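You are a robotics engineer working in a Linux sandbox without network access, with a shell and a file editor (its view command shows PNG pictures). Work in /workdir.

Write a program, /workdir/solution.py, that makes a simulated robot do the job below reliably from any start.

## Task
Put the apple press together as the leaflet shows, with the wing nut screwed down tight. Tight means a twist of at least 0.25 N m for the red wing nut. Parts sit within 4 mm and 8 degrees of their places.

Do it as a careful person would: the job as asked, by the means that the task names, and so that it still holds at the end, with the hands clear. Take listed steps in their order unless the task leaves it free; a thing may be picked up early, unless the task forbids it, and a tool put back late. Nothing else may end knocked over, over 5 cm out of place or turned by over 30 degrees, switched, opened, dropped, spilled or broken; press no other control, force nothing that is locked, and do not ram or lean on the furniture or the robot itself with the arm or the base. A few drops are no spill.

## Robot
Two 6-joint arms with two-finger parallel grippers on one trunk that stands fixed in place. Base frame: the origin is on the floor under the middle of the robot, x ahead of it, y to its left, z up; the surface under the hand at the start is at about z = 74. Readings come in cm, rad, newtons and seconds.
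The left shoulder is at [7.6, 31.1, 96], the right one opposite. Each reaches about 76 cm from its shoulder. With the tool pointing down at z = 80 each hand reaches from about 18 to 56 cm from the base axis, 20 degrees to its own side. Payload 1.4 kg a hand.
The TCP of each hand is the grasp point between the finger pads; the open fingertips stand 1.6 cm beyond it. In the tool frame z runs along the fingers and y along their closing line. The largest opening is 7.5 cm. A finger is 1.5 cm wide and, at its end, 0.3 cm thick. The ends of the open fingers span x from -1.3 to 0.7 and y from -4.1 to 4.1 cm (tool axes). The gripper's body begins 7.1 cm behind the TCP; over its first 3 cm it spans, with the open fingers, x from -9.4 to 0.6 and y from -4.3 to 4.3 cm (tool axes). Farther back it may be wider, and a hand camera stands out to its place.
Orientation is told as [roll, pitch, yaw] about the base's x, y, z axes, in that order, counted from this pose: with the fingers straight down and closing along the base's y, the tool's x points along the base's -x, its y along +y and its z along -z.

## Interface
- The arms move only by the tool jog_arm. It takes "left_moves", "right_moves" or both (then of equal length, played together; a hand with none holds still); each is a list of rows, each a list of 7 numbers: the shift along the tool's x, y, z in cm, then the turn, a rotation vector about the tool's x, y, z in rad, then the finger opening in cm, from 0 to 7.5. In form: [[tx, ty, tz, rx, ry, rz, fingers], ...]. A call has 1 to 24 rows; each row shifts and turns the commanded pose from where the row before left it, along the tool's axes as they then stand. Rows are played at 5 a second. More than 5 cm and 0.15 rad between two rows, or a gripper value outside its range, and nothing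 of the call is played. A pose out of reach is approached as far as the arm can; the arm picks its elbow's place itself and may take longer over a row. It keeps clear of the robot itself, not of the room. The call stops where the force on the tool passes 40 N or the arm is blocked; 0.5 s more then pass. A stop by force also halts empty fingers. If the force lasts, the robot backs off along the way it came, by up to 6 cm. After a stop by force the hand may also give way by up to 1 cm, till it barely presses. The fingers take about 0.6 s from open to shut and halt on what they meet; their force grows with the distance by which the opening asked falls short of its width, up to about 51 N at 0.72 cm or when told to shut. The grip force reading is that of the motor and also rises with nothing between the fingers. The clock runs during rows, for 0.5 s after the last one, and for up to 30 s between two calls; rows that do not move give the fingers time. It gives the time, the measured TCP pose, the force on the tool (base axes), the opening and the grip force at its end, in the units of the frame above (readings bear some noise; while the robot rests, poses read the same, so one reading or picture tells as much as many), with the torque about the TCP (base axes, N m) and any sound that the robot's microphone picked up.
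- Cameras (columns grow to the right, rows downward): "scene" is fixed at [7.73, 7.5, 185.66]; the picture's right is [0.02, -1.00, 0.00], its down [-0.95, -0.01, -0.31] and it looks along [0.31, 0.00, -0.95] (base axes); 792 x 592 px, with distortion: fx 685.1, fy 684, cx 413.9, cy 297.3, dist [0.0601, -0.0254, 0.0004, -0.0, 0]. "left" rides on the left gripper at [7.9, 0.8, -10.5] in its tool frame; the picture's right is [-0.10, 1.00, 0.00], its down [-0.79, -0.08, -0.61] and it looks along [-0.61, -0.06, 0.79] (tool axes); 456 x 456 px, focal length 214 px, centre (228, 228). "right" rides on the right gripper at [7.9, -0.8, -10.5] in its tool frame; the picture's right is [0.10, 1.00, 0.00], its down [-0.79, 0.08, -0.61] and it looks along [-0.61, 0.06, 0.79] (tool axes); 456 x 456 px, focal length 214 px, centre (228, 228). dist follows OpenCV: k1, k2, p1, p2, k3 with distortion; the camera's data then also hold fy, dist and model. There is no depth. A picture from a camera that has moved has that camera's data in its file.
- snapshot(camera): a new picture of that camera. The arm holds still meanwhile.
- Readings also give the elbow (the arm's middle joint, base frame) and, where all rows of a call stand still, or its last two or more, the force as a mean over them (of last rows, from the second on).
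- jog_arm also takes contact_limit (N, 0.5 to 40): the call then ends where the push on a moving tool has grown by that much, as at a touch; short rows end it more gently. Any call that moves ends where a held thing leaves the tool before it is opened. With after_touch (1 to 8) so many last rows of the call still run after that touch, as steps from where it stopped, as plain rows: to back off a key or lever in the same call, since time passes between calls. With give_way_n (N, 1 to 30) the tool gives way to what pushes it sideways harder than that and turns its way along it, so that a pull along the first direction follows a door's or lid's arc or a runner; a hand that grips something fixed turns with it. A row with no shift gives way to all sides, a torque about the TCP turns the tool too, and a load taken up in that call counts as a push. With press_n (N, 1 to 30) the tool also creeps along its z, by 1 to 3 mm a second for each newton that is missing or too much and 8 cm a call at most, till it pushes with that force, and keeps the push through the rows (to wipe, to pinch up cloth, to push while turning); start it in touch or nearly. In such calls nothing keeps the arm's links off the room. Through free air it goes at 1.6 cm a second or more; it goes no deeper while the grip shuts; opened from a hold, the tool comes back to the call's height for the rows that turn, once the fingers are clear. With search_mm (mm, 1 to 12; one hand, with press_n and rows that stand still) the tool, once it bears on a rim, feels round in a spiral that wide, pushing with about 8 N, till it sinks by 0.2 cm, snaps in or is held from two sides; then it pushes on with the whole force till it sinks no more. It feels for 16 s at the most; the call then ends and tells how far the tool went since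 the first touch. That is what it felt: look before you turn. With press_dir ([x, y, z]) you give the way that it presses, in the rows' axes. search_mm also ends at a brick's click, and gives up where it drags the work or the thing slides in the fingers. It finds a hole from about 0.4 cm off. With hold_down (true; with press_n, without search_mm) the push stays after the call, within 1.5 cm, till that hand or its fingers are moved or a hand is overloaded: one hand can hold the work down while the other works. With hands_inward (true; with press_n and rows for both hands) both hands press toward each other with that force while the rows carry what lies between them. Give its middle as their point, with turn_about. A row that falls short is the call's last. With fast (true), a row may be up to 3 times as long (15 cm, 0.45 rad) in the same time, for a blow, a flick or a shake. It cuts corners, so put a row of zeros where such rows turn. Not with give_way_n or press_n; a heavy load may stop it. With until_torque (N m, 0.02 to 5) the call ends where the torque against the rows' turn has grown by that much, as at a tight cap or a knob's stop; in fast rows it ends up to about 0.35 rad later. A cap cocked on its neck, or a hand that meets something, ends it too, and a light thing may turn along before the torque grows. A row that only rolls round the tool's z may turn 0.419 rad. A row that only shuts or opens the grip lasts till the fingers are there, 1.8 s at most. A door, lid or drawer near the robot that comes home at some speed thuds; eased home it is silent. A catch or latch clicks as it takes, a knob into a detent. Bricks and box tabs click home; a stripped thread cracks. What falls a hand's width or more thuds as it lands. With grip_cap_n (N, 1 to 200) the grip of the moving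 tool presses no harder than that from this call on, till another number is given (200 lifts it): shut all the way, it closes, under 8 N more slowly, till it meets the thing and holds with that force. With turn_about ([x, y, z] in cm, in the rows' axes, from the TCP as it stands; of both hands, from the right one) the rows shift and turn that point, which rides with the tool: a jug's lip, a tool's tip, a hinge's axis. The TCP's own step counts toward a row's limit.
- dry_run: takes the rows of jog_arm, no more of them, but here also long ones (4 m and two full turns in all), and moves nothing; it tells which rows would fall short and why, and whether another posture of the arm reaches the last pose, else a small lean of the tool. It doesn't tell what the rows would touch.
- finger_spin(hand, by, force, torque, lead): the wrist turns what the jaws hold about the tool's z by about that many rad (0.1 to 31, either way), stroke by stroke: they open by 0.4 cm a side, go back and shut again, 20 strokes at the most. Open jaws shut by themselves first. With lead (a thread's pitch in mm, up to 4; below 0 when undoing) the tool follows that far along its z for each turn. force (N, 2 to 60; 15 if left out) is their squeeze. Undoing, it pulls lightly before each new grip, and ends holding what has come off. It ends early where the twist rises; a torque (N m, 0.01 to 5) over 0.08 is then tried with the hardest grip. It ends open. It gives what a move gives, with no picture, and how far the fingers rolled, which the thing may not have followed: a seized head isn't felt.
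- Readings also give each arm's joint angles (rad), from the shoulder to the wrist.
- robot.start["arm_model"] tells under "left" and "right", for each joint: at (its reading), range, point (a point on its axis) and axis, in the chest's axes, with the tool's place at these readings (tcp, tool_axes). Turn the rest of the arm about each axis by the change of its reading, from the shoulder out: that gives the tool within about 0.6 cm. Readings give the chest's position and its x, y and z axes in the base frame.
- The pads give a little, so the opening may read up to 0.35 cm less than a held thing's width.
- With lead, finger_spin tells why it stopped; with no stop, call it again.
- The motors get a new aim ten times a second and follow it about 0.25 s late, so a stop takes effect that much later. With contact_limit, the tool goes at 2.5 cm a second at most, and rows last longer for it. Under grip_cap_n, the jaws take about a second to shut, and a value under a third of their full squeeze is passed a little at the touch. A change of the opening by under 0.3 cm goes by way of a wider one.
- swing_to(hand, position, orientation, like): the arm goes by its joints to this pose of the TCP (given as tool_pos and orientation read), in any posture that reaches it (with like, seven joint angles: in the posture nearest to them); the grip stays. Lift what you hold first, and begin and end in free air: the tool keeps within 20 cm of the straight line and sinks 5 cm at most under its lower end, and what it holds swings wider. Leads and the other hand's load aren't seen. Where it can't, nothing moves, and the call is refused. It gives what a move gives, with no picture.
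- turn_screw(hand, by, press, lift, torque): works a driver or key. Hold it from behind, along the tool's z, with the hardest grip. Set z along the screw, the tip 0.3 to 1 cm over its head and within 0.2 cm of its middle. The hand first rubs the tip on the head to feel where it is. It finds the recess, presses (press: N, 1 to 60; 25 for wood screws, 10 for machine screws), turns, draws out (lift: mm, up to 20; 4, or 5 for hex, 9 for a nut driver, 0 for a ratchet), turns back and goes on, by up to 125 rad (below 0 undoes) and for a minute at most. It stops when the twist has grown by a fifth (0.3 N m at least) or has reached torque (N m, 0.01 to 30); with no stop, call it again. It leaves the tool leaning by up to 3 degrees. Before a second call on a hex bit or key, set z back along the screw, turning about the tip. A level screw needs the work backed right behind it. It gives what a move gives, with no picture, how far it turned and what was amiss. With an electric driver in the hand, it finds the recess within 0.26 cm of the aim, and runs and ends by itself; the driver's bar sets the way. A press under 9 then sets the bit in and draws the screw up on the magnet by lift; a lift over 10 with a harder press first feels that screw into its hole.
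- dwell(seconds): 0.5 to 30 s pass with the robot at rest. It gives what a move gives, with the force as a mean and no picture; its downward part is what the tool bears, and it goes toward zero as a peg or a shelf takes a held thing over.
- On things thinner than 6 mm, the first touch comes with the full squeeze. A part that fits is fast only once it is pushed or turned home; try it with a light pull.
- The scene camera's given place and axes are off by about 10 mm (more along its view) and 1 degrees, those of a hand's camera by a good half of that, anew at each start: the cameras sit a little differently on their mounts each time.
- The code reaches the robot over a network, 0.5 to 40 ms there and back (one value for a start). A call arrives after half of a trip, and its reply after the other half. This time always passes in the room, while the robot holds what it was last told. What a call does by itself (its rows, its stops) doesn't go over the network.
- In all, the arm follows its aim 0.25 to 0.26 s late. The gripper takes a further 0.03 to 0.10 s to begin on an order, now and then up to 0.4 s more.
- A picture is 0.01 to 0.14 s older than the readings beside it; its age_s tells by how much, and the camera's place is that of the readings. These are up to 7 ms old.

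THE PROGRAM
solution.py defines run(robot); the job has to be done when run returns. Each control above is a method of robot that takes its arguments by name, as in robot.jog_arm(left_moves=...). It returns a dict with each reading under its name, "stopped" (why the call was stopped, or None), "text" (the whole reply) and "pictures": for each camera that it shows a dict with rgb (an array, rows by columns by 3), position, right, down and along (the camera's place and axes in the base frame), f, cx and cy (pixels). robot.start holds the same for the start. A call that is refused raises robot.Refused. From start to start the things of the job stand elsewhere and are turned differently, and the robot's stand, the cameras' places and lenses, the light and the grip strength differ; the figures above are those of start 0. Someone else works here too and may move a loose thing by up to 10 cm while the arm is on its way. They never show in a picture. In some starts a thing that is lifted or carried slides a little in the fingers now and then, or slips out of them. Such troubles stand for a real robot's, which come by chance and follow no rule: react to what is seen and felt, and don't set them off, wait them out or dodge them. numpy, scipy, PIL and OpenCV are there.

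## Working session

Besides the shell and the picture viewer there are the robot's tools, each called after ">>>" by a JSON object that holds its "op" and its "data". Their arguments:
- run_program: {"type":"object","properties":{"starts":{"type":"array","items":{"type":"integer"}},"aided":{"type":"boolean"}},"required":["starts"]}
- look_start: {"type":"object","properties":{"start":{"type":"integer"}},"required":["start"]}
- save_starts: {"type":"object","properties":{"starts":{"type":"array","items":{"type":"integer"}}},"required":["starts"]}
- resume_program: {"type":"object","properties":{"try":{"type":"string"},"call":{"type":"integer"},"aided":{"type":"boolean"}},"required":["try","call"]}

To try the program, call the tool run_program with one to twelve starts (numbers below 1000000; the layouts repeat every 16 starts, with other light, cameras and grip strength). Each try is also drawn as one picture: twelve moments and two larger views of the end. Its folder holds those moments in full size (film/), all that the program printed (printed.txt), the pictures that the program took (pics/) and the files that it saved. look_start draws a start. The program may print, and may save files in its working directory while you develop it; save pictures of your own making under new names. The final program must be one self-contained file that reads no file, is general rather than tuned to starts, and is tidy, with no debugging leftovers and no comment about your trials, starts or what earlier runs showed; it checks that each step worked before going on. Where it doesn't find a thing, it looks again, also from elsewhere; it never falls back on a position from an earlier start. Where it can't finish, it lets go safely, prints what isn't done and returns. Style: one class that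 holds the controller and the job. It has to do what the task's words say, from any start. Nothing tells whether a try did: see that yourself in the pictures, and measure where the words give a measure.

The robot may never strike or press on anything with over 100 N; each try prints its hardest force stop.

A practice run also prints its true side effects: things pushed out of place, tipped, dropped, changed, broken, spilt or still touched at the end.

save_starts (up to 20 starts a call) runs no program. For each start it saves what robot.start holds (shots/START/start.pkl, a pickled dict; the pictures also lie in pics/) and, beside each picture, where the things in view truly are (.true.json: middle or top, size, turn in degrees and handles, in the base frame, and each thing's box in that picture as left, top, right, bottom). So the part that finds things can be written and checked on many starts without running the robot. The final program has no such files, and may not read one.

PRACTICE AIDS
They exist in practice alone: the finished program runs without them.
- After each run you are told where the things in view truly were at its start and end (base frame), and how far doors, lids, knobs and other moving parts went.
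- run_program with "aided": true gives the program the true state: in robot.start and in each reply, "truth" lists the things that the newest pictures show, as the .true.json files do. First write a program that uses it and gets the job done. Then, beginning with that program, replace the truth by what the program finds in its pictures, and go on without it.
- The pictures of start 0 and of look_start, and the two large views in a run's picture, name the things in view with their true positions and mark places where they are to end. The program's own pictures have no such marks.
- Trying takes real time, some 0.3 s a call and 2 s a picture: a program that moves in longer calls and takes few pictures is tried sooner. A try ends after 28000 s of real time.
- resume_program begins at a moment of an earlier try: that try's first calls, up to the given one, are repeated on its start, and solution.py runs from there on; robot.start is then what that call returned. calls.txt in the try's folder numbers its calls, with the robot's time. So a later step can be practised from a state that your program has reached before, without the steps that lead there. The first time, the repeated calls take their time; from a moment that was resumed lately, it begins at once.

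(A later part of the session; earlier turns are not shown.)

```bash
cd /workdir; cat src/a_geo.py src/b_vis.py
```

```text
"""Builds the apple press: ten staves, hoop, plate, two spacers, collar and wing nut.

Lengths are in cm and angles in rad, in the robot's base frame. Poses are 4 x 4 matrices.
"""
from itertools import product
from types import SimpleNamespace

import cv2
import numpy as np
from scipy.sparse.csgraph import dijkstra
from scipy.spatial.transform import Rotation

HANDS = ("left", "right")
SIDE = {"left": 1.0, "right": -1.0}
UP = np.array([0.0, 0.0, 1.0])
DEG = np.pi / 180

# The press. Heights hold for a table top at TABLE.
TABLE = 74.0
FLOOR, RING_TOP, RIM_TOP, SPINDLE_TOP = 78.0, 79.6, 79.4, 91.75
SOCKET_RADIUS, TRAY_RADIUS, SPINDLE_RADIUS = 5.8, 9.9, 0.6
STAVE = np.array([0.6, 1.4, 5.0])
RACK, RACK_FLOOR = np.array([10.5, 5.6, 1.4]), 75.0
STAVE_TOP = FLOOR + 2 * STAVE[2]

# The arm.
UPPER, FORE, FORE_BEND = 26.4, np.hypot(24.5, 6.0), np.arctan2(6.0, 24.5)
JOINT_LOW = np.array([-2.5, -1.536, 0.24, -1.536, -1.536, -2.059])
JOINT_HIGH = np.array([2.5, 2.059, 3.054, 1.536, 1.536, 2.059])
OPEN = 7.5


# ---------------------------------------------------------------- poses and kinematics

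def turn(axis, angle):
    """Rotation matrix about one coordinate axis."""
    c, s = np.cos(angle), np.sin(angle)
    i, j = (axis + 1) % 3, (axis + 2) % 3
    matrix = np.eye(3)
    matrix[i, i], matrix[i, j], matrix[j, i], matrix[j, j] = c, -s, s, c
    return matrix


def pose(position=(0, 0, 0), rotation=None):
    matrix = np.eye(4)
    matrix[:3, 3] = position
    if rotation is not None:
        matrix[:3, :3] = rotation
    return matrix


def upright(x, y, z, yaw=0.0):
    return pose((x, y, z), turn(2, yaw))


def inverse(frame):
    return pose(-frame[:3, :3].T @ frame[:3, 3], frame[:3, :3].T)


def carry(frame, points):
    return np.asarray(points, float) @ frame[:3, :3].T + frame[:3, 3]


def shifted(frame, shift):
    return pose(frame[:3, 3] + shift, frame[:3, :3])


def small(step):
    """Pose made of a shift and a rotation vector."""
    return pose(step[:3], cv2.Rodrigues(np.array(step[3:6], float))[0])


def steps(frame):
    """The shift and the rotation vector of a pose."""
    return np.r_[frame[:3, 3], Rotation.from_matrix(frame[:3, :3]).as_rotvec()]


def yaw_of(frame):
    return np.arctan2(frame[1, 0], frame[0, 0])


def lean_of(frame):
    return np.arccos(np.clip(frame[2, 2], -1, 1))


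def wrap(angle, period=2 * np.pi):
    return (angle + period / 2) % period - period / 2


def tool(position, heading, tilt):
    """Tool pose with a level closing line; the fingers tilt from straight down toward the heading."""
    return pose(position, turn(2, heading) @ turn(1, np.pi - tilt))


def chain(hand, q):
    """The tool's pose, and points along the arm, at joint angles q."""
    rotation = turn(2, q[0])
    shoulder = np.array([6.0, 30.0 * SIDE[hand], 96.0]) + 2.0 * rotation[:, 0]
    rotation = rotation @ turn(1, q[1])
    elbow = shoulder + UPPER * rotation[:, 2]
    rotation = rotation @ turn(1, q[2] - np.pi / 2)
    wrist = elbow + rotation @ [24.5, 0, 6.0]
    rotation = rotation @ turn(1, q[3])
    cross = wrist + 7.4 * rotation[:, 0]
    motor = cross + 6.0 * rotation[:, 2]
    rotation = rotation @ turn(2, q[4]) @ turn(0, q[5])
    frame = pose(cross + rotation @ [16.63, 0, -4.4], rotation @ turn(1, np.pi / 2))
    return frame, np.array([shoulder, elbow, wrist, motor])


def forward(hand, q):
    return chain(hand, q)[0]


def joints(hand, frame):
    """Joint angles for a tool pose, and how many cm of reach are left."""
    x, y, z = frame[:3, :3].T
    cross = frame[:3, 3] - 16.63 * z - 4.4 * x - [6.0, 30.0 * SIDE[hand], 96.0]
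    swing = np.arctan2(cross[1], cross[0])
    out = np.array([np.cos(swing), np.sin(swing), 0.0])
    yaw = np.arcsin(np.clip(out[0] * z[1] - out[1] * z[0], -1, 1))
    pitch = np.arctan2(-z[2], z @ out)
    axis = np.sin(pitch) * out + np.cos(pitch) * UP
    far, high = cross @ out - 2.0 - 7.4 * np.cos(pitch), cross[2] + 7.4 * np.sin(pitch)
    spare = UPPER + FORE - np.hypot(far, high)
    span = np.clip(np.hypot(far, high), 2.0, UPPER + FORE - 1e-6)
    lift = np.pi / 2 - np.arctan2(high, far) - np.arccos((UPPER**2 + span**2 - FORE**2) / (2 * UPPER * span))
    elbow = np.pi + FORE_BEND - np.arccos((UPPER**2 + FORE**2 - span**2) / (2 * UPPER * FORE))
    q = np.array([swing, lift, elbow, wrap(pitch - lift - elbow + np.pi / 2), yaw, np.arctan2(y @ axis, -x @ axis)])
    return q, spare


def ease(hand, frame):
    """Positive where a pose lies well inside the arm's range; 1 and more is comfortable."""
    q, spare = joints(hand, frame)
    limits = min((q - JOINT_LOW).min(), (JOINT_HIGH - q).min(), 1.35 - abs(q[4]))
    return min((spare - 0.5) / 2.0, (limits - 0.07) / 0.15)


# ---------------------------------------------------------------- solids and clearance

def box(frame, half, tint=(0, 0, 0)):
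    """A box. Its tint is a mix of red, green and blue that is higher on it than around it."""
    return SimpleNamespace(frame=frame, half=np.asarray(half, float), bore=None, tint=tint)


def prism(frame, profile, half_thickness, tint=(0, 0, 0)):
    """A convex profile in the frame's x and z, drawn out along y. For clearances it counts as its box."""
    profile = np.insert(np.array(profile, float), 1, 0, axis=1)
    middle = (profile.max(0) + profile.min(0)) / 2
    solid = box(frame @ pose(middle), profile.max(0) - middle + [0, half_thickness, 0], tint)
    solid.profile = profile - middle
    return solid


def faces(solid):
    """The corners of a box's or prism's profile and its planes: one from each corner on, and the two ends."""
    corners = getattr(solid, "profile", solid.half * [(1, 0, 1), (1, 0, -1), (-1, 0, -1), (-1, 0, 1)])
    normals = (np.roll(corners, -1, 0) - corners)[:, ::-1] * [-1, 0, 1]
    normals = normals / np.linalg.norm(normals, axis=1, keepdims=True)
    ends = [(0, side, 0, -solid.half[1]) for side in (1, -1)]
    return corners, np.vstack([np.c_[normals, -(normals * corners).sum(1)], ends])


def tube(frame, radius, low, high, bore=0.0, tint=(0, 0, 0)):
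    """A cylinder along the frame's z, with a bore."""
    return SimpleNamespace(frame=frame @ pose((0, 0, (low + high) / 2)),
                           half=np.array([radius, radius, (high - low) / 2]), bore=bore, tint=tint)


def rod(start, end, radius):
    along = (end - start) / np.linalg.norm(end - start)
    rotation = turn(2, np.arctan2(along[1], along[0])) @ turn(1, np.arccos(along[2]))
    return tube(pose(start, rotation), radius, -0.6 * radius, np.linalg.norm(end - start) + 0.6 * radius)


def put(frame, solids):
    return [SimpleNamespace(**{**vars(solid), "frame": frame @ solid.frame}) for solid in solids]


def distance(solid, points):
    """Signed distance of points from a solid."""
    local = (points - solid.frame[:3, 3]) @ solid.frame[:3, :3]
    if solid.bore is None:
        over = np.abs(local) - solid.half
    else:
        radius = np.hypot(local[:, 0], local[:, 1])
        side = np.maximum(radius - solid.half[0], solid.bore - radius if solid.bore else -np.inf)
        over = np.stack([side, np.abs(local[:, 2]) - solid.half[2]], 1)
    return np.sqrt((np.maximum(over, 0) ** 2).sum(1)) + np.minimum(over.max(1), 0)


def skin(solid, spacing=0.9):
    """Balls (x, y, z, radius) on the surface of a solid."""
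    ticks = [np.linspace(-h, h, int(np.ceil(2 * h / spacing)) + 1) for h in solid.half]
    if solid.bore is None:
        points = np.array(list(product(*ticks)))
        points = points[(np.abs(points) > solid.half - 1e-6).any(1)]
    else:
        points = np.array([(r * np.cos(a), r * np.sin(a), z) for r in {solid.half[0], solid.bore} - {0}
                           for a in np.linspace(0, 2 * np.pi, int(2 * np.pi * r / spacing) + 4) for z in ticks[2]])
    return np.c_[carry(solid.frame, points), np.zeros(len(points))]


def finger_section(z):
    """The back edge and the thickness of a finger at height z of the tool."""
    back = np.interp(z, [-6.3, -5.7, -5.0, -4.0, -2.2, 0.0, 1.6], [-9.5, -9.5, -7.0, -5.0, -3.2, -1.55, -0.45])
    return back, np.interp(z, [-5.0, -3.0, -1.2, 0.0, 1.6], [2.45, 1.6, 0.8, 0.6, 0.3])


def gripper_balls():
    """Balls on one shut finger and on the rest of the hand, in the tool frame."""
    finger = []
    for z in np.linspace(1.6, -6.3, 13):
        back, thick = finger_section(z)
        finger += [(x, y, z, 0.0) for x in np.linspace(back, 0.7, int((0.7 - back) / 0.9) + 2) for y in (0, thick)]
    body = skin(box(pose((-4.4, 0, -7.8)), (5.05, 4.3, 1.5)), 1.1)
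    rest = [(-4.3, 0, z, 3.1) for z in (-11, -13.5, -16, -18.5)] + [(x, 0, -12.5, 0.9) for x in range(-1, 8)]
    return np.array(finger), np.vstack([body, rest, [(8.7, 0, -12.2, 2.3), (7.9, 0, -10.8, 1.3)]])


FINGER_BALLS, BODY_BALLS = gripper_balls()


def hand_balls(opening):
    finger = FINGER_BALLS + [0, opening / 2, 0, 0]
    return np.vstack([finger, finger * [1, -1, 1, 1], BODY_BALLS])


def placed(frame, balls):
    return np.c_[carry(frame, balls[:, :3]), balls[:, 3]]


def gaps(balls, solids, enough=3.0):
    """The gap between the balls and each solid, told up to `enough`."""
    points, result = balls[:, :3], np.full(len(solids), float(enough))
    low, high = (points - balls[:, 3:]).min(0), (points + balls[:, 3:]).max(0)
    for k, solid in enumerate(solids):
        middle, extent = solid.frame[:3, 3], np.abs(solid.frame[:3, :3]) @ solid.half + enough
        if (middle - extent < high).all() and (middle + extent > low).all():
            result[k] = min(enough, (distance(solid, points) - balls[:, 3]).min())
    return result


def gap(balls, solids, enough=3.0):
    return gaps(balls, solids, enough).min(initial=enough)


def arm_balls(hand, q, balls):
    """Balls on the forearm and the wrist, and the given ones on the tool, at joint angles q."""
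    frame, (_, elbow, wrist, motor) = chain(hand, q)
    links = np.vstack([np.linspace(elbow, wrist, 6), np.linspace(wrist, motor, 3)])
    return np.vstack([placed(frame, balls), np.c_[links, np.full(len(links), 4.0)]])


def arm_solids(hand, frame):
    points = chain(hand, joints(hand, frame)[0])[1]
    links = [rod(start, end, 4.5) for start, end in zip(points, points[1:])]
    return links + put(frame, [box(pose((-4.4, 0, -7.8)), (5.2, 5.5, 1.8)), box(pose((-1.5, 0, -2.3)), (2.5, 4.6, 4)),
                               tube(pose((-4.3, 0, 0)), 3.3, -21, -8), box(pose((4.5, 0, -12.2)), (6, 1.9, 1.9))])


def route(hand, start, goal, balls, solids, random):
    """Joint angles of the corners of a way between two postures that keeps clear of the solids, or None."""
    def room(q):
        return gap(arm_balls(hand, q, balls), solids, 6.0)

    ends = [(forward(hand, q)[:3, 3], room(q) - 0.15) for q in (start, goal)]

    def spare(q):
        point = forward(hand, q)[:3, 3]
        return room(q) - min(2.5, *(own + 0.25 * max(0, np.linalg.norm(point - end) - 1) for end, own in ends))

    def clear(first, second):
        trail = np.array([arm_balls(hand, q, balls[::12])[:, :3] for q in np.linspace(first, second, 7)])
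        length, part = 6 * np.linalg.norm(np.diff(trail, axis=0), axis=2).max() + 1e-6, 0.0
        while part < 1:
            left = spare(first + part * (second - first))
            if left < 0:
                return False
            part += max(left, 0.5) / length
        return True

    corners, verdicts = [start, goal], {}
    for width in (0.0, 0.3, 0.6, 1.0):
        raised = [shifted(forward(hand, q), height * UP) for q in (start, goal) for height in (3, 6, 10, 15) if not width]
        drawn = [start + random.uniform(-0.1, 1.1) * (goal - start) + width * random.standard_normal(6)
                 for _ in range(int(80 * width))]
        corners += [q for q in [joints(hand, frame)[0] for frame in raised] + drawn
                    if (q > JOINT_LOW + 0.07).all() and (q < JOINT_HIGH - 0.07).all()
                    and ease(hand, forward(hand, q)) > 0 and spare(q) > 0]
        scaled = np.array(corners) * [50, 45, 35, 22, 18, 10]
        lengths = np.linalg.norm(scaled[:, None] - scaled, axis=2) + 2.0
        for _ in range(150):
            for (a, b), verdict in verdicts.items():
                lengths[a, b] = lengths[b, a] = lengths[a, b] if verdict else np.inf
            before, way = dijkstra(lengths, indices=1, return_predecessors=True)[1], [0]
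            if before[0] < 0:
                break
            while way[-1] != 1:
                way.append(before[way[-1]])
            for leg in zip(way, way[1:]):
                if leg not in verdicts:
                    verdicts[leg] = clear(*(corners[k] for k in leg))
                if not verdicts[leg]:
                    break
            else:
                return [corners[k] for k in way]
    return None


# ---------------------------------------------------------------- pictures

def view_of(picture):
    left, _, right = np.linalg.svd(np.array([picture["right"], picture["down"], picture["along"]]).T)
    given = pose(picture["position"], left @ right)
    return SimpleNamespace(given=given, frame=given, rgb=np.asarray(picture["rgb"], np.float32)[..., :3],
                           focal=np.array([picture["f"], picture.get("fy", picture["f"])]),
                           centre=np.array([picture["cx"], picture["cy"]]) - 0.5, dist=picture.get("dist"))


def project(view, points):
    local = (points - view.frame[:3, 3]) @ view.frame[:3, :3]
    flat = np.clip(local[..., :2] / np.maximum(local[..., 2:], 1e-3), -3, 3)
    if view.dist is not None:
        k1, k2, p1, p2, k3 = view.dist
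        x, y = flat[..., 0], flat[..., 1]
        r = np.minimum(x * x + y * y, 1.5)
        scale = 1 + r * (k1 + r * (k2 + r * k3))
        flat = np.stack([x * scale + 2 * p1 * x * y + p2 * (r + 2 * x * x),
                         y * scale + p1 * (r + 2 * y * y) + 2 * p2 * x * y], -1)
    return view.centre + view.focal * flat


def in_picture(view, pixels, border=4):
    return ((pixels > border) & (pixels < np.array(view.rgb.shape[1::-1]) - 1 - border)).all(-1)


def sample(image, pixels):
    pixels = pixels.astype(np.float32)
    return cv2.remap(image, pixels[..., 0], pixels[..., 1], cv2.INTER_CUBIC, borderMode=cv2.BORDER_REPLICATE)


def hides(solid, eye, points, margin=0.1):
    """Which points the solid hides from the eye."""
    start = carry(inverse(solid.frame), eye)
    ray = (points - eye) @ solid.frame[:3, :3]
    near, far = np.zeros(len(ray)), 1 - 0.1 / np.linalg.norm(ray, axis=1)
    if solid.bore is None:
        planes = solid.planes if hasattr(solid, "planes") else faces(solid)[1]
    else:
        planes = np.array([[0, 0, 1, -solid.half[2]], [0, 0, -1, -solid.half[2]]])
        a, b = (ray[:, :2] ** 2).sum(1) + 1e-9, ray[:, :2] @ start[:2]
        square = b * b - a * (start[:2] @ start[:2] - (solid.half[0] + margin) ** 2)
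        root = np.sqrt(np.maximum(square, 0))
        near, far = np.maximum(near, (-b - root) / a), np.minimum(far, (root - b) / a)
    rate = ray @ planes[:, :3].T
    crossing = (margin - planes[:, :3] @ start - planes[:, 3]) / np.where(np.abs(rate) < 1e-9, 1e-9, rate)
< truncated lines 359-408 >
... + way * across, sides[k], np.array([0, way, 0]))
                  for way in (1, -1)]
    for start, end, first, second in lines:
        sight = (eye - (start + end) / 2) / np.linalg.norm(eye - (start + end) / 2)
        least, most = sorted([sight @ first, sight @ second])
        if np.linalg.norm(end - start) > 0.55 and most > 0 and (least <= 0 or least > 0.12 and first @ second < 0.3):
            inward, tint = (-(first + second), solid.tint) if least <= 0 else (first - second, (0, 0, 0))
            found.append(line_edges(start, end, inward, tint, spacing))
    return found


def tube_edges(solid, eye, spacing):
    radius, high = solid.half[0], solid.half[2]
    found = []
    for end in (1, -1):
        rim = circle_edges(radius, end * high, 1, solid.tint, spacing)
        wall_seen = ((rim[:, :3] - eye) * rim[:, 6:9]).sum(1) > 0
        face_seen = end * eye[2] > high
        rim[:, 8] = -end
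        if face_seen:
            rim[wall_seen, 8], rim[wall_seen, 9:] = end, 0
            if solid.bore:
                found.append(circle_edges(solid.bore, end * high, -1, (0, 0, 0), spacing))
        found.append(rim[wall_seen | face_seen])
    away = np.hypot(eye[0], eye[1])
    if away > radius and high > 0.3:
        for side in (1, -1):
            out = turn(2, np.arctan2(eye[1], eye[0]) + side * np.arccos(radius / away))[:, 0]
            found.append(line_edges(radius * out - high * UP, radius * out + high * UP, -out, solid.tint, spacing))
    return found


def moved_edges(frame, edges):
    rotation = frame[:3, :3].T
    return np.c_[carry(frame, edges[:, :3]), edges[:, 3:6] @ rotation, edges[:, 6:9] @ rotation, edges[:, 9:]]


def outline(solids, eye, spacing=0.45):
    """Samples of the edges that solids show to the eye."""
    found = []
    for solid in solids:
        maker = box_edges if solid.bore is None else tube_edges
        parts = maker(solid, carry(inverse(solid.frame), eye), spacing)
        edges = moved_edges(solid.frame, np.vstack(parts + [np.zeros((0, 12))]))
        found.append(edges[~hidden([other for other in solids if other is not solid], eye, edges[:, :3], 0.04)])
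    return np.vstack(found)


def nudged(frame, step):
    """The frame shifted, and turned about its own origin, in the base's axes."""
    return pose(frame[:3, 3] + step[:3], small(step)[:3, :3] @ frame[:3, :3])


def nudge_between(frame, other):
    return steps(pose(other[:3, 3] - frame[:3, 3], other[:3, :3] @ frame[:3, :3].T))


def traced(view, frame, shape, screens):
    """The visible edges of a shape: pixels, inward normals, tints and how the pixels follow a nudge."""
    eye = view.frame[:3, 3]
    edges = moved_edges(frame, shape(carry(inverse(frame), eye)))
    edges = edges[in_picture(view, project(view, edges[:, :3])) & ~hidden(screens, eye, edges[:, :3], 0.15)]
    points = edges[:, :3]
    pixels = project(view, points)
    slope = np.stack([project(view, points + 0.01 * axis) - pixels for axis in np.eye(3)], -1) / 0.01
    tangent, inward = (np.einsum("nij,nj->ni", slope, edges[:, k:k + 3]) for k in (3, 6))
    normal = tangent[:, ::-1] * [-1, 1] / (np.linalg.norm(tangent, axis=1, keepdims=True) + 1e-9)
    normal *= np.where((normal * inward).sum(1) < 0, -1, 1)[:, None]
    follow = np.concatenate([slope, np.cross((points - frame[:3, 3])[:, None], slope)], -1)
    return pixels, normal, edges[:, 9:], follow


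def edge_offsets(view, pixels, normal, tint, reach):
    """How far along its normal the picture's edge lies from each sample, and how strong it is."""
    ticks = np.arange(-reach - 0.75, reach + 0.76, 0.25)
    line = pixels[:, None] + ticks[:, None] * normal[:, None]
    across = normal[:, None, ::-1] * [-1, 1]
    profile = sum(sample(view.rgb, line + k * across) for k in (-1, 0, 1)) / 3
    change = profile[:, 4:] - profile[:, :-4]
    size = np.linalg.norm(change, axis=2) / np.sqrt(3)
    signed = (change * tint[:, None]).sum(2)
    strength = np.where(tint.any(1)[:, None], np.clip(2 * signed, 0, size), size)
    strength = strength * 100 / (profile.mean((1, 2))[:, None] + 50)
    before, here, after = strength[:, :-2], strength[:, 1:-1], strength[:, 2:]
    ticks = ticks[3:-3]
    merit = np.where((here > before) & (here >= after), np.sqrt(here) * np.exp(-0.7 * (ticks / reach) ** 2), 0)
    pick = np.arange(len(pixels)), merit.argmax(1)
    bend = np.minimum(before[pick] - 2 * here[pick] + after[pick], -1e-6)
    offset = ticks[pick[1]] + 0.125 * np.clip((before[pick] - after[pick]) / bend, -1, 1)
    return offset, np.where(merit[pick] > 0, here[pick], 0)


def rough_nudges(view, pixels, normal, tint, follow, doubt, random):
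    """The nudges within the doubt that lay the samples best on the picture's edges."""
    soft = cv2.GaussianBlur(view.rgb, (0, 0), 1.1)
    scale = 100 / 8 / (cv2.blur(soft.mean(2), (9, 9))[..., None] + 50)
    slopes = np.concatenate([cv2.Sobel(soft, -1, 1, 0) * scale, cv2.Sobel(soft, -1, 0, 1) * scale], 2)
    slopes = (slopes / (np.linalg.norm(slopes, axis=2, keepdims=True) + 4.0)).reshape(-1, 6)
    some = random.permutation(len(pixels))[:160]
    pixels, normal, tint, follow = pixels[some], normal[some].astype(np.float32), tint[some], follow[some]
    signed, tint = tint.any(1), (tint / (np.linalg.norm(tint, axis=1, keepdims=True) + 1e-9)).astype(np.float32)
    root, (rows, columns) = np.linalg.cholesky(doubt), view.rgb.shape[:2]
    motion = (follow @ root).reshape(-1, 6)

    def merit(draws):
        at = np.rint(pixels + (draws @ motion.T).reshape(len(draws), -1, 2)).astype(np.int32)
        found = slopes[np.clip(at[..., 1], 0, rows - 1) * columns + np.clip(at[..., 0], 0, columns - 1)]
        across = found[..., :3] * normal[:, :1] + found[..., 3:] * normal[:, 1:]
        size = np.sqrt((across**2).sum(2))
        size -= 0.7 * np.sqrt(np.maximum((found**2).sum(2) - size**2, 0))
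        agreement = np.where(signed, np.minimum(3 * (across * tint).sum(2), size), size)
        return np.maximum(agreement, -0.1).mean(1) - 0.003 * (draws**2).sum(1)

    spread, axes = np.linalg.eigh(motion.T @ motion / len(pixels))
    spread = np.sqrt(np.maximum(spread, 1e-9))
    count = int(np.clip(12 * np.maximum(spread / 1.2, 1).prod(), 200, 9000))
    draws = np.vstack([np.zeros(6), 1.25 * random.standard_normal((count, 6))])
    merits = np.concatenate([merit(draws[k:k + 1000]) for k in range(0, len(draws), 1000)])
    for keep, width in ((40, 2.0), (24, 1.4), (16, 1.0), (10, 0.7), (6, 0.5)):
        best = np.argsort(-merits)[:keep]
        draws, merits = draws[best], merits[best]
        trials = draws[:, None] + (random.standard_normal((keep, 40, 6)) * np.minimum(0.5, width / spread)) @ axes.T
        trials[:, 0] = draws
        results = merit(trials.reshape(-1, 6)).reshape(keep, -1)
        draws, merits = trials[np.arange(keep), results.argmax(1)], results.max(1)
    return draws[np.argsort(-merits)[:2]] @ root.T


def fit(view, frame, shape, doubt, screens=()):
    """Finds a shape near a pose whose nudge has the covariance `doubt`.

    Gives the pose, what doubt is left, and the share of the visible samples that lie on an edge.
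    """
    best = SimpleNamespace(frame=frame, doubt=doubt, share=0.0, count=0, merit=-np.inf)
    trace = traced(view, frame, shape, screens)
    if len(trace[0]) < 12:
        return best
    firmness = np.linalg.inv(doubt)
    for step in [*rough_nudges(view, *trace, doubt, np.random.default_rng(0)), np.zeros(6)]:
        for reach in (3.0, 2.0, 1.5, 1.25, 1.25):
            pixels, normal, tint, follow = traced(view, nudged(frame, step), shape, screens)
            if len(pixels) < 12:
                break
            offset, strength = edge_offsets(view, pixels, normal, tint, reach)
            slope, change = np.einsum("ni,nij->nj", normal, follow), np.zeros(6)
            for _ in range(4):
                miss = offset - slope @ change
                weight = 3.0 * strength**2 / (strength**2 + 36) / (1 + (3.0 * miss / reach) ** 2) ** 2
                left = np.linalg.inv(firmness + slope.T @ (weight[:, None] * slope))
                change = left @ (slope.T @ (weight * offset) - firmness @ step)
            step = step + change
        else:
            good = strength**2 / (strength**2 + 9) * np.exp(-((offset - slope @ change) / 0.7) ** 2)
            merit = good.sum() / (len(good) + 20) - 0.003 * step @ firmness @ step
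            if merit > best.merit:
                best = SimpleNamespace(frame=nudged(frame, step), doubt=left, share=good.mean(), count=len(good),
                                       merit=merit)
    return best


def spread(shift, lean, axes=np.eye(3), pivot=(0, 0, 0)):
    """Covariance of a nudge, from the deviations of its shift and of its turn about a pivot, along given axes."""
    both = np.kron(np.eye(2), axes)
    both[:3, 3:] = np.cross(pivot, axes.T).T
    return both @ np.diag(np.r_[np.broadcast_to(shift, 3), np.broadcast_to(lean, 3)] ** 2) @ both.T


# ---------------------------------------------------------------- the parts

HERE = np.eye(4)
REDDISH, WARM, GREENISH, BRIGHT = (1, 0, 0), (1, 0, -1), (-1, 1, 0), (0.33, 0.33, 0.33)
SOCKETS = [upright(0, 0, 0, np.pi / 2 + k * np.pi / 5) @ pose((SOCKET_RADIUS, 0, FLOOR + STAVE[2] - RING_TOP))
           for k in range(10)]
RACK_PLACES = [pose((4.2 * column, 3.0 * row, RACK_FLOOR + STAVE[2] - TABLE))
               for row in (-1, 1) for column in range(-2, 3)]
SPINDLE = tube(HERE, SPINDLE_RADIUS, FLOOR - RING_TOP, SPINDLE_TOP - RING_TOP)
BASE_SOLIDS = [tube(HERE, TRAY_RADIUS, TABLE - RING_TOP, 0), box(pose((-11, 0, -1.3)), (1.5, 1.8, 1.1)), SPINDLE]
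RACK_SOLID = box(pose((0, 0, RACK[2])), RACK, (0, 1, -1))
LEAFLET = box(pose(rotation=turn(1, 0.46)) @ pose((0, 0, 14.85)), (0.05, 21.0, 14.85), BRIGHT)
SOLIDS = {
    "base": BASE_SOLIDS,
    "leaflet": [LEAFLET],
    "rack": [RACK_SOLID],
    "stave": [box(HERE, STAVE)],
    "hoop": [tube(HERE, 7.2, 0, 1.9, 4.8)],
    "plate": [tube(HERE, 4.5, 0, 1.8, 0.65, WARM), tube(HERE, 2.0, 1.8, 4.3, 0.65)],
    "spacer": [tube(HERE, 2.6, 0, 3.5, 0.65, WARM)],
    "collar": [tube(HERE, 1.8, 0, 1.2, 0.65, (0, 1, -1))],
    "nut": [tube(HERE, 1.25, 0, 1.6, 0.55, (1, -1, 0)),
            *(box(pose((side * 2.1, 0, 1.8)), (0.9, 0.3, 1.2), (1, -1, 0)) for side in (1, -1))],
}


def flat_base_edges():
    """The edges on top of the socket ring and of the tray's rim."""
    wide, side = np.tan(np.pi / 10), []
    for radius, half, way in ((6.8, 6.8 * wide, -1), (4.82, 4.82 * wide, 1), (6.445, 1.44, 1), (5.165, 1.44, -1)):
        side.append(line_edges((radius, -half, 0), (radius, half, 0), (way, 0, 0), REDDISH, 0.55))
    side += [line_edges((5.25, 1.44 * way, 0), (6.35, 1.44 * way, 0), (0, way, 0), REDDISH, 0.5) for way in (1, -1)]
    ring = [moved_edges(upright(0, 0, 0, yaw_of(socket)), np.vstack(side)) for socket in SOCKETS]
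    return np.vstack(ring + [circle_edges(9.5, RIM_TOP - RING_TOP, -1, (0, 1, 0), 0.7)])


FLAT_BASE_EDGES = flat_base_edges()


def base_shape(eye):
    rim = circle_edges(TRAY_RADIUS, RIM_TOP - RING_TOP, 1, GREENISH, 0.5)
    edges = np.vstack([FLAT_BASE_EDGES, rim[((rim[:, :3] - eye) * rim[:, 6:9]).sum(1) < 0]])
    edges = edges[(edges[:, 0] > -9) | (np.abs(edges[:, 1]) > 2.2)]
    return np.vstack([edges[~hides(SPINDLE, eye, edges[:, :3], 0.15)], outline([SPINDLE], eye)])


def shape_of(solids, spacing=0.45):
    return lambda eye: outline(solids, eye, spacing)


# ---------------------------------------------------------------- finding things by colour

CELL = 0.3
GRID = np.dstack(np.meshgrid(np.arange(18, 90, CELL), np.arange(-54, 54, CELL), indexing="ij"))
PATCH = np.dstack(np.meshgrid(*[np.arange(-85, 86) * CELL] * 2, [0.0], indexing="ij")).reshape(-1, 3)
# The height at which a thing shows, the range of its colour and its footprint.
LOOKS = {
    "base": (79.0, (-9, -9, -9), (-0.4, 9, 9), tube(HERE, TRAY_RADIUS, -1, 1, 6.8)),
    "leaflet": (74.0, (-0.3, -0.2, 0.4), (0.1, 0.6, 9), box(pose((2.5, 0, 0)), (2.5, 21, 1))),
    "rack": (76.8, (0.06, -9, -9), (0.34, -0.22, 9), box(HERE, RACK)),
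    "hoop": (75.6, (-0.22, -0.08, -0.4), (-0.05, 0.22, 0.45), tube(HERE, 7.2, -1, 1, 4.8)),
    "plate": (75.2, (0.22, -9, -9), (0.6, -0.42, 9), tube(HERE, 4.5, -1, 1, 2.0)),
    "spacer": (76.0, (0.22, -9, -9), (0.6, -0.42, 9), tube(HERE, 2.6, -1, 1)),
    "collar": (74.8, (-0.05, -9, -9), (0.22, -0.6, 9), tube(HERE, 1.8, -1, 1)),
    "nut": (75.5, (0.8, -9, -9), (9, 9, 9), box(HERE, (2.6, 0.8, 1))),
}


def colour_map(view, height, screens):
    """Logs of red/green, blue/green and green over a level grid, counted from the table's; NaN where unseen."""
    eye, points = view.frame[:3, 3], np.dstack([GRID, np.full(GRID.shape[:2], height)])
    pixels = project(view, points)
    seen = in_picture(view, pixels) & ((points - eye) @ view.frame[:3, 2] > 1)
    logs = np.log(sample(view.rgb, pixels).clip(0) + 6)
    colours = logs[..., [0, 2, 1]] - logs[..., [1, 1, 1]] * [1, 1, 0]
    seen[seen] = ~hidden(screens, eye, points[seen], 0.3)
    warm = seen & (np.abs(colours[..., 0]) < 0.4) & (logs[..., 1] > 3.5) & (np.abs(GRID - [48, 0]) < [22, 44]).all(2)
    table = np.median(colours[warm], 0) if warm.any() else np.nan
    return np.where(seen[..., None], colours - table, np.nan)


def candidates(view, kind, screens, most=3):
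    """Level poses on the table at which the picture has a patch of the thing's colour and size."""
    height, low, high, footprint = LOOKS[kind]
    colours = colour_map(view, height, screens)
    seen = np.isfinite(colours[..., 0]).astype(np.float32)
    match = ((colours > low) & (colours < high)).all(2).astype(np.float32)
    widest = 0.6 if kind == "leaflet" else np.pi / 2
    yaws = np.arange(-widest, widest, 0.12) if footprint.bore is None else [0.0]
    scores = []
    for yaw in yaws:
        away = distance(footprint, PATCH @ turn(2, yaw)).reshape(171, 171)
        inside, around = (away < 0) / (away < 0).sum(), (np.abs(away - 1.5) < 1) / (np.abs(away - 1.5) < 1).sum()
        covered, visible, spilt = (cv2.filter2D(image, -1, weights, borderType=cv2.BORDER_CONSTANT)
                                   for image, weights in ((match, inside), (seen, inside), (match, around)))
        scores.append(covered / (0.75 * visible + 0.25) - 0.6 * spilt)
    score, turned, found = np.max(scores, 0), np.argmax(scores, 0), []
    while len(found) < most and score.max() > 0.25:
        at = np.unravel_index(score.argmax(), score.shape)
        found.append(upright(*GRID[at], RING_TOP if kind == "base" else TABLE, yaws[turned[at]]))
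        score[np.linalg.norm(GRID - GRID[at], axis=2) < footprint.half[:2].max() + 1] = 0
    return found


def on_table(view, frame, height):
    """The level pose at a height that shows where the frame does."""
    eye = view.frame[:3, 3]
    ray = frame[:3, 3] - eye
    return upright(*(eye + ray * (height - eye[2]) / ray[2]), yaw_of(frame))
```

```bash
cd /workdir; cat src/c_job.py
```

```text
# ---------------------------------------------------------------- grips

FURNITURE = [box(pose((55, 0, TABLE - 5)), (45, 70, 5)), box(pose((3, 0, 86.3)), (12, 41, 3))]
HALF_TURNS = [upright(0, 0, 0, yaw) for yaw in (0, np.pi)]
ALL_TURNS = [upright(0, 0, 0, yaw) for yaw in np.arange(24) * np.pi / 12]


def grip(point, heading, tilt, width, cost=0.0, pad=0.0):
    """A way to hold a part: the tool's pose on it, with the pads `pad` beyond the TCP on the point."""
    frame = tool(point, heading, tilt * DEG) @ pose((0, 0, -pad))
    return SimpleNamespace(frame=frame, width=width, cost=cost + ((tilt - 25) / 25) ** 2)


GRIPS = {
    "stave": [grip((0, 0, 4.3), 0, tilt, 2.8, 0.5) for tilt in range(10, 76, 5)]
             + [grip((0, -back, 4.3), np.pi / 2, tilt, 1.2, back) for tilt in range(10, 76, 5) for back in (0, 0.5)],
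    "hoop": [grip((0, side * 5.9, 1.25), 0, tilt, 2.4, pad=0.7) for tilt in range(5, 56, 5) for side in (1, -1)],
    "plate": [grip((0, 0, 3.2), 0, tilt, 4.0, pad=0.7) for tilt in range(10, 61, 5)],
    "spacer": [grip((0, 0, 2.3), 0, tilt, 5.2, pad=0.7) for tilt in range(10, 61, 5)],
    "collar": [grip((0, 0, 0.95), 0, tilt, 3.6, pad=1.1) for tilt in range(10, 61, 5)],
    "nut": [grip((0, 0, 1.1), 0, tilt, 2.5, pad=0.9) for tilt in range(10, 61, 5)],
}


def strain(hand, frame, rise, room):
    """The cost of working at a pose and `rise` above it, with so much room round the hand."""
    comfort = min(ease(hand, frame), ease(hand, shifted(frame, rise * UP)))
    if comfort < 0:
        return np.inf
    room = room() if callable(room) else room
    return np.where(room > 0.1, 4 * max(0, 1 - comfort) ** 2 + 8 * np.maximum(0, 0.8 - room) ** 2, np.inf)


# ---------------------------------------------------------------- controller and job

# What is calibrated on the way: the base's place, the scene camera's mount and, for each arm, the joints'
# zeros, their sag, the shoulder's place and the camera's mount.
ERRORS = {"base": slice(0, 3), "scene": slice(3, 9), "left": slice(9, 27), "right": slice(27, 45)}
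DEVIATIONS = np.repeat([2.0, 0.1, 1.0, 0.015] + 2 * [0.03, 0.0003, 0.25, 0.45, 0.01], [2, 1, 3, 3] + 2 * [6, 3, 3, 3, 3])
UNMODELLED = spread(0.08, 0.003)


class ApplePress:
    """Calibrates the arms on the press's base, finds the parts and puts them together."""

    def __init__(self, robot):
        self.robot, self.reading = robot, robot.start
        self.random = np.random.default_rng(0)
        self.aim = {hand: self.read(hand) for hand in HANDS}
        self.aim_known = dict.fromkeys(HANDS, False)
        self.opening = dict.fromkeys(HANDS, OPEN)
        self.mount = {hand: inverse(self.read(hand)) @ view_of(robot.start["pictures"][hand]).given for hand in HANDS}
        self.errors, self.doubt, self.sightings = np.zeros(len(DEVIATIONS)), np.diag(DEVIATIONS**2), []
        self.first_base = None
        kinds = ["base", "leaflet", "rack", "hoop", "plate", "spacer", "spacer", "collar", "nut"] + 10 * ["stave"]
        self.things = [SimpleNamespace(kind=kind, frame=None, hand=None, in_hand=None, slot=None, done=False)
                       for kind in kinds]
        self.base, self.leaflet, self.rack = self.things[:3]
        self.parts, self.staves = self.things[3:9], self.things[9:]
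        for stave, slot in zip(self.staves, RACK_PLACES):
            stave.slot = slot

    # ------------------------------------------------------------ where the hands are

    def read(self, hand):
        rotation = Rotation.from_euler("xyz", self.reading[hand + "_orientation"]).as_matrix()
        return pose(self.reading[hand + "_tool_pos"], rotation @ np.diag([-1.0, 1.0, -1.0]))

    def corrected(self, hand, frame, errors=None):
        """The true pose of the tool for a pose as it is read."""
        own = (self.errors if errors is None else errors)[ERRORS[hand]]
        q = joints(hand, frame)[0]
        levers = (carry(frame, (-3, 0, -10)) - chain(hand, q)[1][:3]) @ turn(2, q[0])[:, 0] - [35, 20, 8]
        return shifted(forward(hand, q + own[:6] + np.r_[0, own[6:9] * levers, 0, 0]), own[9:12])

    def as_read(self, hand, frame):
        """The pose that is read when the tool truly is at the given one."""
        guess = frame
        for _ in range(4):
            guess = guess @ inverse(self.corrected(hand, guess)) @ frame
        return guess

    def where(self, hand):
        return self.corrected(hand, self.read(hand))

    def width(self, hand):
        return float(self.reading[hand + "_gripper_width"])

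    def solids(self, *without, hand=None):
        """The things as solids, and the arms; for a hand, without its own arm and load."""
        found = []
        for thing in self.things:
            if thing.frame is not None and not any(thing is other for other in without) and (not hand or thing.hand != hand):
                found += put(self.where(thing.hand) @ thing.in_hand if thing.hand else thing.frame, SOLIDS[thing.kind])
        return found + [solid for other in HANDS if other != hand for solid in arm_solids(other, self.where(other))]

    def obstacles(self, hand, *without):
        return FURNITURE + self.solids(*without, hand=hand)

    def balls(self, hand):
        """Balls on the hand and on what it holds, in the tool frame."""
        load = [skin(solid) for thing in self.things if thing.hand == hand for solid in put(thing.in_hand, SOLIDS[thing.kind])]
        return np.vstack([hand_balls(max(self.width(hand), self.opening[hand]))] + load)

    # ------------------------------------------------------------ moving

    def play(self, hand, frames, **options):
        """Takes the commanded pose through the frames, one to a row. Tells whether it got to the last."""
        for first in range(0, len(frames), 24):
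            part = frames[first:first + 24]
            rows = [[*map(float, steps(inverse(before) @ after)), float(self.opening[hand])]
                    for before, after in zip([self.aim[hand]] + part, part)]
            self.reading = self.robot.jog_arm(**{hand + "_moves": rows}, **options)
            if self.reading["stopped"] or "out of reach" in self.reading["text"]:
                self.aim[hand], self.aim_known[hand] = self.read(hand), False
                return False
            self.aim[hand] = part[-1]
        return True

    def glide(self, hand, nudge, pace=1.0, **options):
        """Moves the commanded pose along a straight line, by `pace` cm to a row."""
        count = int(max(np.linalg.norm(nudge[:3]) / pace, np.linalg.norm(nudge[3:]) / min(0.05 * pace, 0.12))) + 1
        frames = [nudged(self.aim[hand], np.asarray(nudge) * k / count) for k in range(1, count + 1)]
        return self.play(hand, frames + frames[-1:], **options)

    def rise(self, hand, height, pace=1.0, **options):
        return self.glide(hand, np.r_[height * UP, 0, 0, 0], pace, **options)

    def steer(self, hand, frame, gain=1.0, pace=1.0, **options):
        """Moves the commanded pose by what separates the tool from a true pose."""
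        return self.glide(hand, gain * nudge_between(self.read(hand), self.as_read(hand, frame)), pace, **options)

    def anchor(self, hand):
        """Gives the arm its commanded pose outright, as a stop leaves it unknown."""
        frame = self.aim[hand]
        angles = Rotation.from_matrix(frame[:3, :3] @ np.diag([-1.0, 1.0, -1.0])).as_euler("xyz")
        try:
            self.reading = self.robot.swing_to(hand=hand, position=frame[:3, 3].tolist(), orientation=angles.tolist())
            self.aim_known[hand] = True
        except self.robot.Refused:
            self.aim[hand] = self.read(hand)

    def travel(self, hand, frame):
        """Goes through free air to a true pose. Tells whether it got there."""
        if not self.aim_known[hand]:
            self.anchor(hand)
        start = joints(hand, self.corrected(hand, self.aim[hand]))[0]
        corners = route(hand, start, joints(hand, frame)[0], self.balls(hand), self.obstacles(hand), self.random)
        if corners is None:
            return False
        corners = [joints(hand, self.aim[hand])[0]] + [joints(hand, self.as_read(hand, forward(hand, q)))[0] for q in corners[1:]]
        frames = []
        for first, second in zip(corners, corners[1:]):
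            trail = [forward(hand, q) for q in np.linspace(first, second, 9)]
            moves = np.array([steps(inverse(a) @ b) for a, b in zip(trail, trail[1:])])
            count = int(8 * np.linalg.norm(moves.reshape(-1, 2, 3) / [[2.6], [0.085]], axis=2).max()) + 2
            parts = np.linspace(0, 1, count + 1)[1:]
            frames += [forward(hand, first + (t - 0.08 * np.sin(2 * np.pi * t)) * (second - first)) for t in parts]
        return self.play(hand, frames + frames[-1:], **{})

    def fingers(self, hand, opening, **options):
        self.opening[hand] = float(np.clip(opening, 0, OPEN))
        self.play(hand, 3 * [self.aim[hand]], **options)

    def park(self, hand):
        return self.travel(hand, tool((24, 47 * SIDE[hand], 104), 0.7 * SIDE[hand], 15 * DEG))

    # ------------------------------------------------------------ seeing

    def camera(self, view, errors):
        """The true pose of the camera that took a picture."""
        own = errors[ERRORS[view.name]]
        if view.name == "scene":
            return view.given @ small(own)
        mount = self.mount[view.name]
        return self.corrected(view.name, view.given @ inverse(mount), errors) @ mount @ small(own[12:])

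    def picture(self, name):
        view = view_of(self.robot.snapshot(camera=name)["pictures"][name])
        view.name = name
        view.frame = self.camera(view, self.errors)
        return view

    def tool_in(self, view):
        return self.corrected(view.name, view.given @ inverse(self.mount[view.name]))

    def screens(self, view, *without):
        if view.name == "scene":
            return self.solids(*without)
        load = [solid for thing in self.things if thing.hand == view.name and not any(thing is other for other in without)
                for solid in put(self.tool_in(view) @ thing.in_hand, SOLIDS[thing.kind])]
        return self.solids(*without, hand=view.name) + load + hand_screens(self.tool_in(view), self.width(view.name))

    def base_at(self, errors):
        x, y, yaw = errors[ERRORS["base"]]
        return nudged(self.first_base, np.array([x, y, 0, 0, 0, yaw]))

    def misfit(self, view, seen, errors, frame=None):
        """The nudge from the base, or from a fixed frame, to where the camera has seen it."""
        return nudge_between(self.base_at(errors) if frame is None else frame, self.camera(view, errors) @ seen)

    def slope(self, view, seen, frame=None):
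        slope, here = np.zeros((6, len(self.errors))), self.misfit(view, seen, self.errors, frame)
        for k in np.r_[ERRORS["base"], ERRORS[view.name]]:
            errors = self.errors + 1e-3 * DEVIATIONS * (np.arange(len(self.errors)) == k)
            slope[:, k] = (self.misfit(view, seen, errors, frame) - here) / (1e-3 * DEVIATIONS[k])
        return slope

    def blur(self, view, frame):
        """How far off a fixed frame may show in a picture, as a covariance."""
        slope = self.slope(view, inverse(view.frame) @ frame, frame)
        return slope @ self.doubt @ slope.T + UNMODELLED

    def see_base(self, view):
        """Fits the base in a picture and learns from it. Gives its pose as this picture has it, or None."""
        slope = self.slope(view, inverse(view.frame) @ self.base.frame)
        found = fit(view, self.base.frame, base_shape, slope @ self.doubt @ slope.T + 2 * UNMODELLED,
                    self.screens(view, self.base))
        if found.share < 0.55 or found.count < 50:
            return None
        seen = inverse(view.frame) @ found.frame
        self.sightings.append((SimpleNamespace(name=view.name, given=view.given), seen, self.slope(view, seen),
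                               np.linalg.inv(found.doubt + UNMODELLED)))
        for attempt in range(5):
            firmness, pull = np.diag(DEVIATIONS**-2), -self.errors / DEVIATIONS**2
            for old, old_seen, slope, weight in self.sightings:
                misfit = self.misfit(old, old_seen, self.errors)
                weight = weight / (1 + (misfit @ weight @ misfit / 25 if attempt > 1 else 0))
                firmness, pull = firmness + slope.T @ weight @ slope, pull - slope.T @ weight @ misfit
            self.doubt = np.linalg.inv(firmness)
            self.errors = self.errors + self.doubt @ pull
        self.base.frame, view.frame = self.base_at(self.errors), self.camera(view, self.errors)
        return view.frame @ seen

    def shape(self, thing):
        if thing is self.rack:
            return shape_of([RACK_SOLID] + [box(stave.slot, STAVE) for stave in self.racked()], 0.6)
        return base_shape if thing is self.base else shape_of(SOLIDS[thing.kind], 0.9 if thing is self.leaflet else 0.3)

    def racked(self):
        return [stave for stave in self.staves if stave.slot is not None]

    def put_down(self, thing, frame):
        """Notes where a thing is."""
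        thing.frame = frame
        if thing is self.rack:
            for stave in self.racked():
                stave.frame = None if frame is None else frame @ stave.slot

    def fit_thing(self, view, thing, frame, doubt):
        screens = self.screens(view, thing, *(self.racked() if thing is self.rack else []))
        found = fit(view, frame, self.shape(thing), doubt + self.blur(view, frame), screens)
        found.good = found.share > 0.52 and found.count > 40
        return found

    def find(self, view, thing):
        """Looks all over a picture for a thing that stands on the table."""
        frames = candidates(view, thing.kind, self.screens(view, thing, *(self.racked() if thing is self.rack else [])))
        if thing is self.rack:
            frames = [frame @ HALF_TURNS[k] for frame in frames for k in range(1 + (len(self.racked()) < 10))]
        for frame in frames:
            found = self.fit_thing(view, thing, frame, spread((0.6, 0.6, 0.05), (0.003, 0.003, 0.1)))
            if found.good:
                self.put_down(thing, on_table(view, found.frame, frame[2, 3]))
                return True
        return False

    def viewpoints(self, hand, target, reach, count):
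        """Poses from which a hand's camera has the target in view below its fingers, unlike each other."""
        obstacles, balls, found = self.obstacles(hand), self.balls(hand), []
        bearing = np.arctan2(target[1] - 30 * SIDE[hand], target[0] - 6)
        for _ in range(1500):
            frame = tool((0, 0, 0), bearing + self.random.uniform(-1, 1), self.random.uniform(5, 55) * DEG)
            eye = frame @ self.mount[hand]
            sight = eye[:3, :3] @ [self.random.uniform(-0.2, 0.2), -0.36, 0.93]
            frame = shifted(frame, target - self.random.uniform(*reach) * sight - eye[:3, 3])
            if ease(hand, frame) > 0.6 and gap(arm_balls(hand, joints(hand, frame)[0], balls), obstacles, 5) > 4:
                found.append(frame)
            if len(found) == 40:
                break
        postures = np.array([joints(hand, frame)[0] for frame in found]).reshape(-1, 6)
        apart, chosen = np.linalg.norm(postures - postures.sum(0) / max(len(found), 1), axis=1), []
        for _ in range(min(count, len(found))):
            best = apart.argmax() if chosen else apart.argmin()
            chosen.append(found[best])
            fresh = np.linalg.norm(postures - postures[best], axis=1)
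            apart = np.minimum(apart, fresh) if len(chosen) > 1 else fresh
        return chosen

    def missing(self):
        return [thing for thing in self.things if thing.frame is None and thing.kind != "stave"]

    def search(self, view):
        """Takes from a picture whatever it shows of the things that are missing."""
        if self.base.frame is None:
            self.first_base = HERE
            if not self.find(view, self.base):
                return
            self.first_base = self.base.frame
        self.see_base(view)
        for thing in self.missing():
            self.find(view, thing)

    def survey(self):
        """Looks with the scene camera, and then with the hands, till nothing is missing."""
        for hand in HANDS:
            self.park(hand)
        self.search(self.picture("scene"))
        for place, hand in product(((48, 22), (50, 0), (62, 20), (36, 10), (45, 35)), HANDS):
            if not self.missing():
                return
            for frame in self.viewpoints(hand, np.array([place[0], place[1] * SIDE[hand], TABLE]), (38, 46), 1):
                if self.travel(hand, frame):
                    self.search(self.picture(hand))
            self.park(hand)
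        if self.missing():
            raise RuntimeError("can't find the " + ", ".join(thing.kind for thing in self.missing()))

    def calibrate(self, hand):
        seen = 0
        for frame in self.viewpoints(hand, self.base.frame[:3, 3], (19, 30), 12):
            if seen < 6 and self.travel(hand, frame):
                seen += self.see_base(self.picture(hand)) is not None
        self.park(hand)
        if seen < 3:
            raise RuntimeError(f"the {hand} hand can't make out the base")

    def begin(self):
        for hand in HANDS:
            here = self.read(hand)
            if here[2, 3] < 98:
                self.steer(hand, tool((*here[:2, 3], 99), 0, 15 * DEG), pace=2.5)
        self.survey()
        for hand in HANDS[::-1]:
            self.calibrate(hand)
        view = self.picture("scene")
        self.see_base(view)
        for thing in self.things[1:9]:
            found = self.fit_thing(view, thing, thing.frame, spread((1.0, 1.0, 0.05), (0.003, 0.003, 0.03)))
            if found.good:
                self.put_down(thing, on_table(view, found.frame, TABLE))
```

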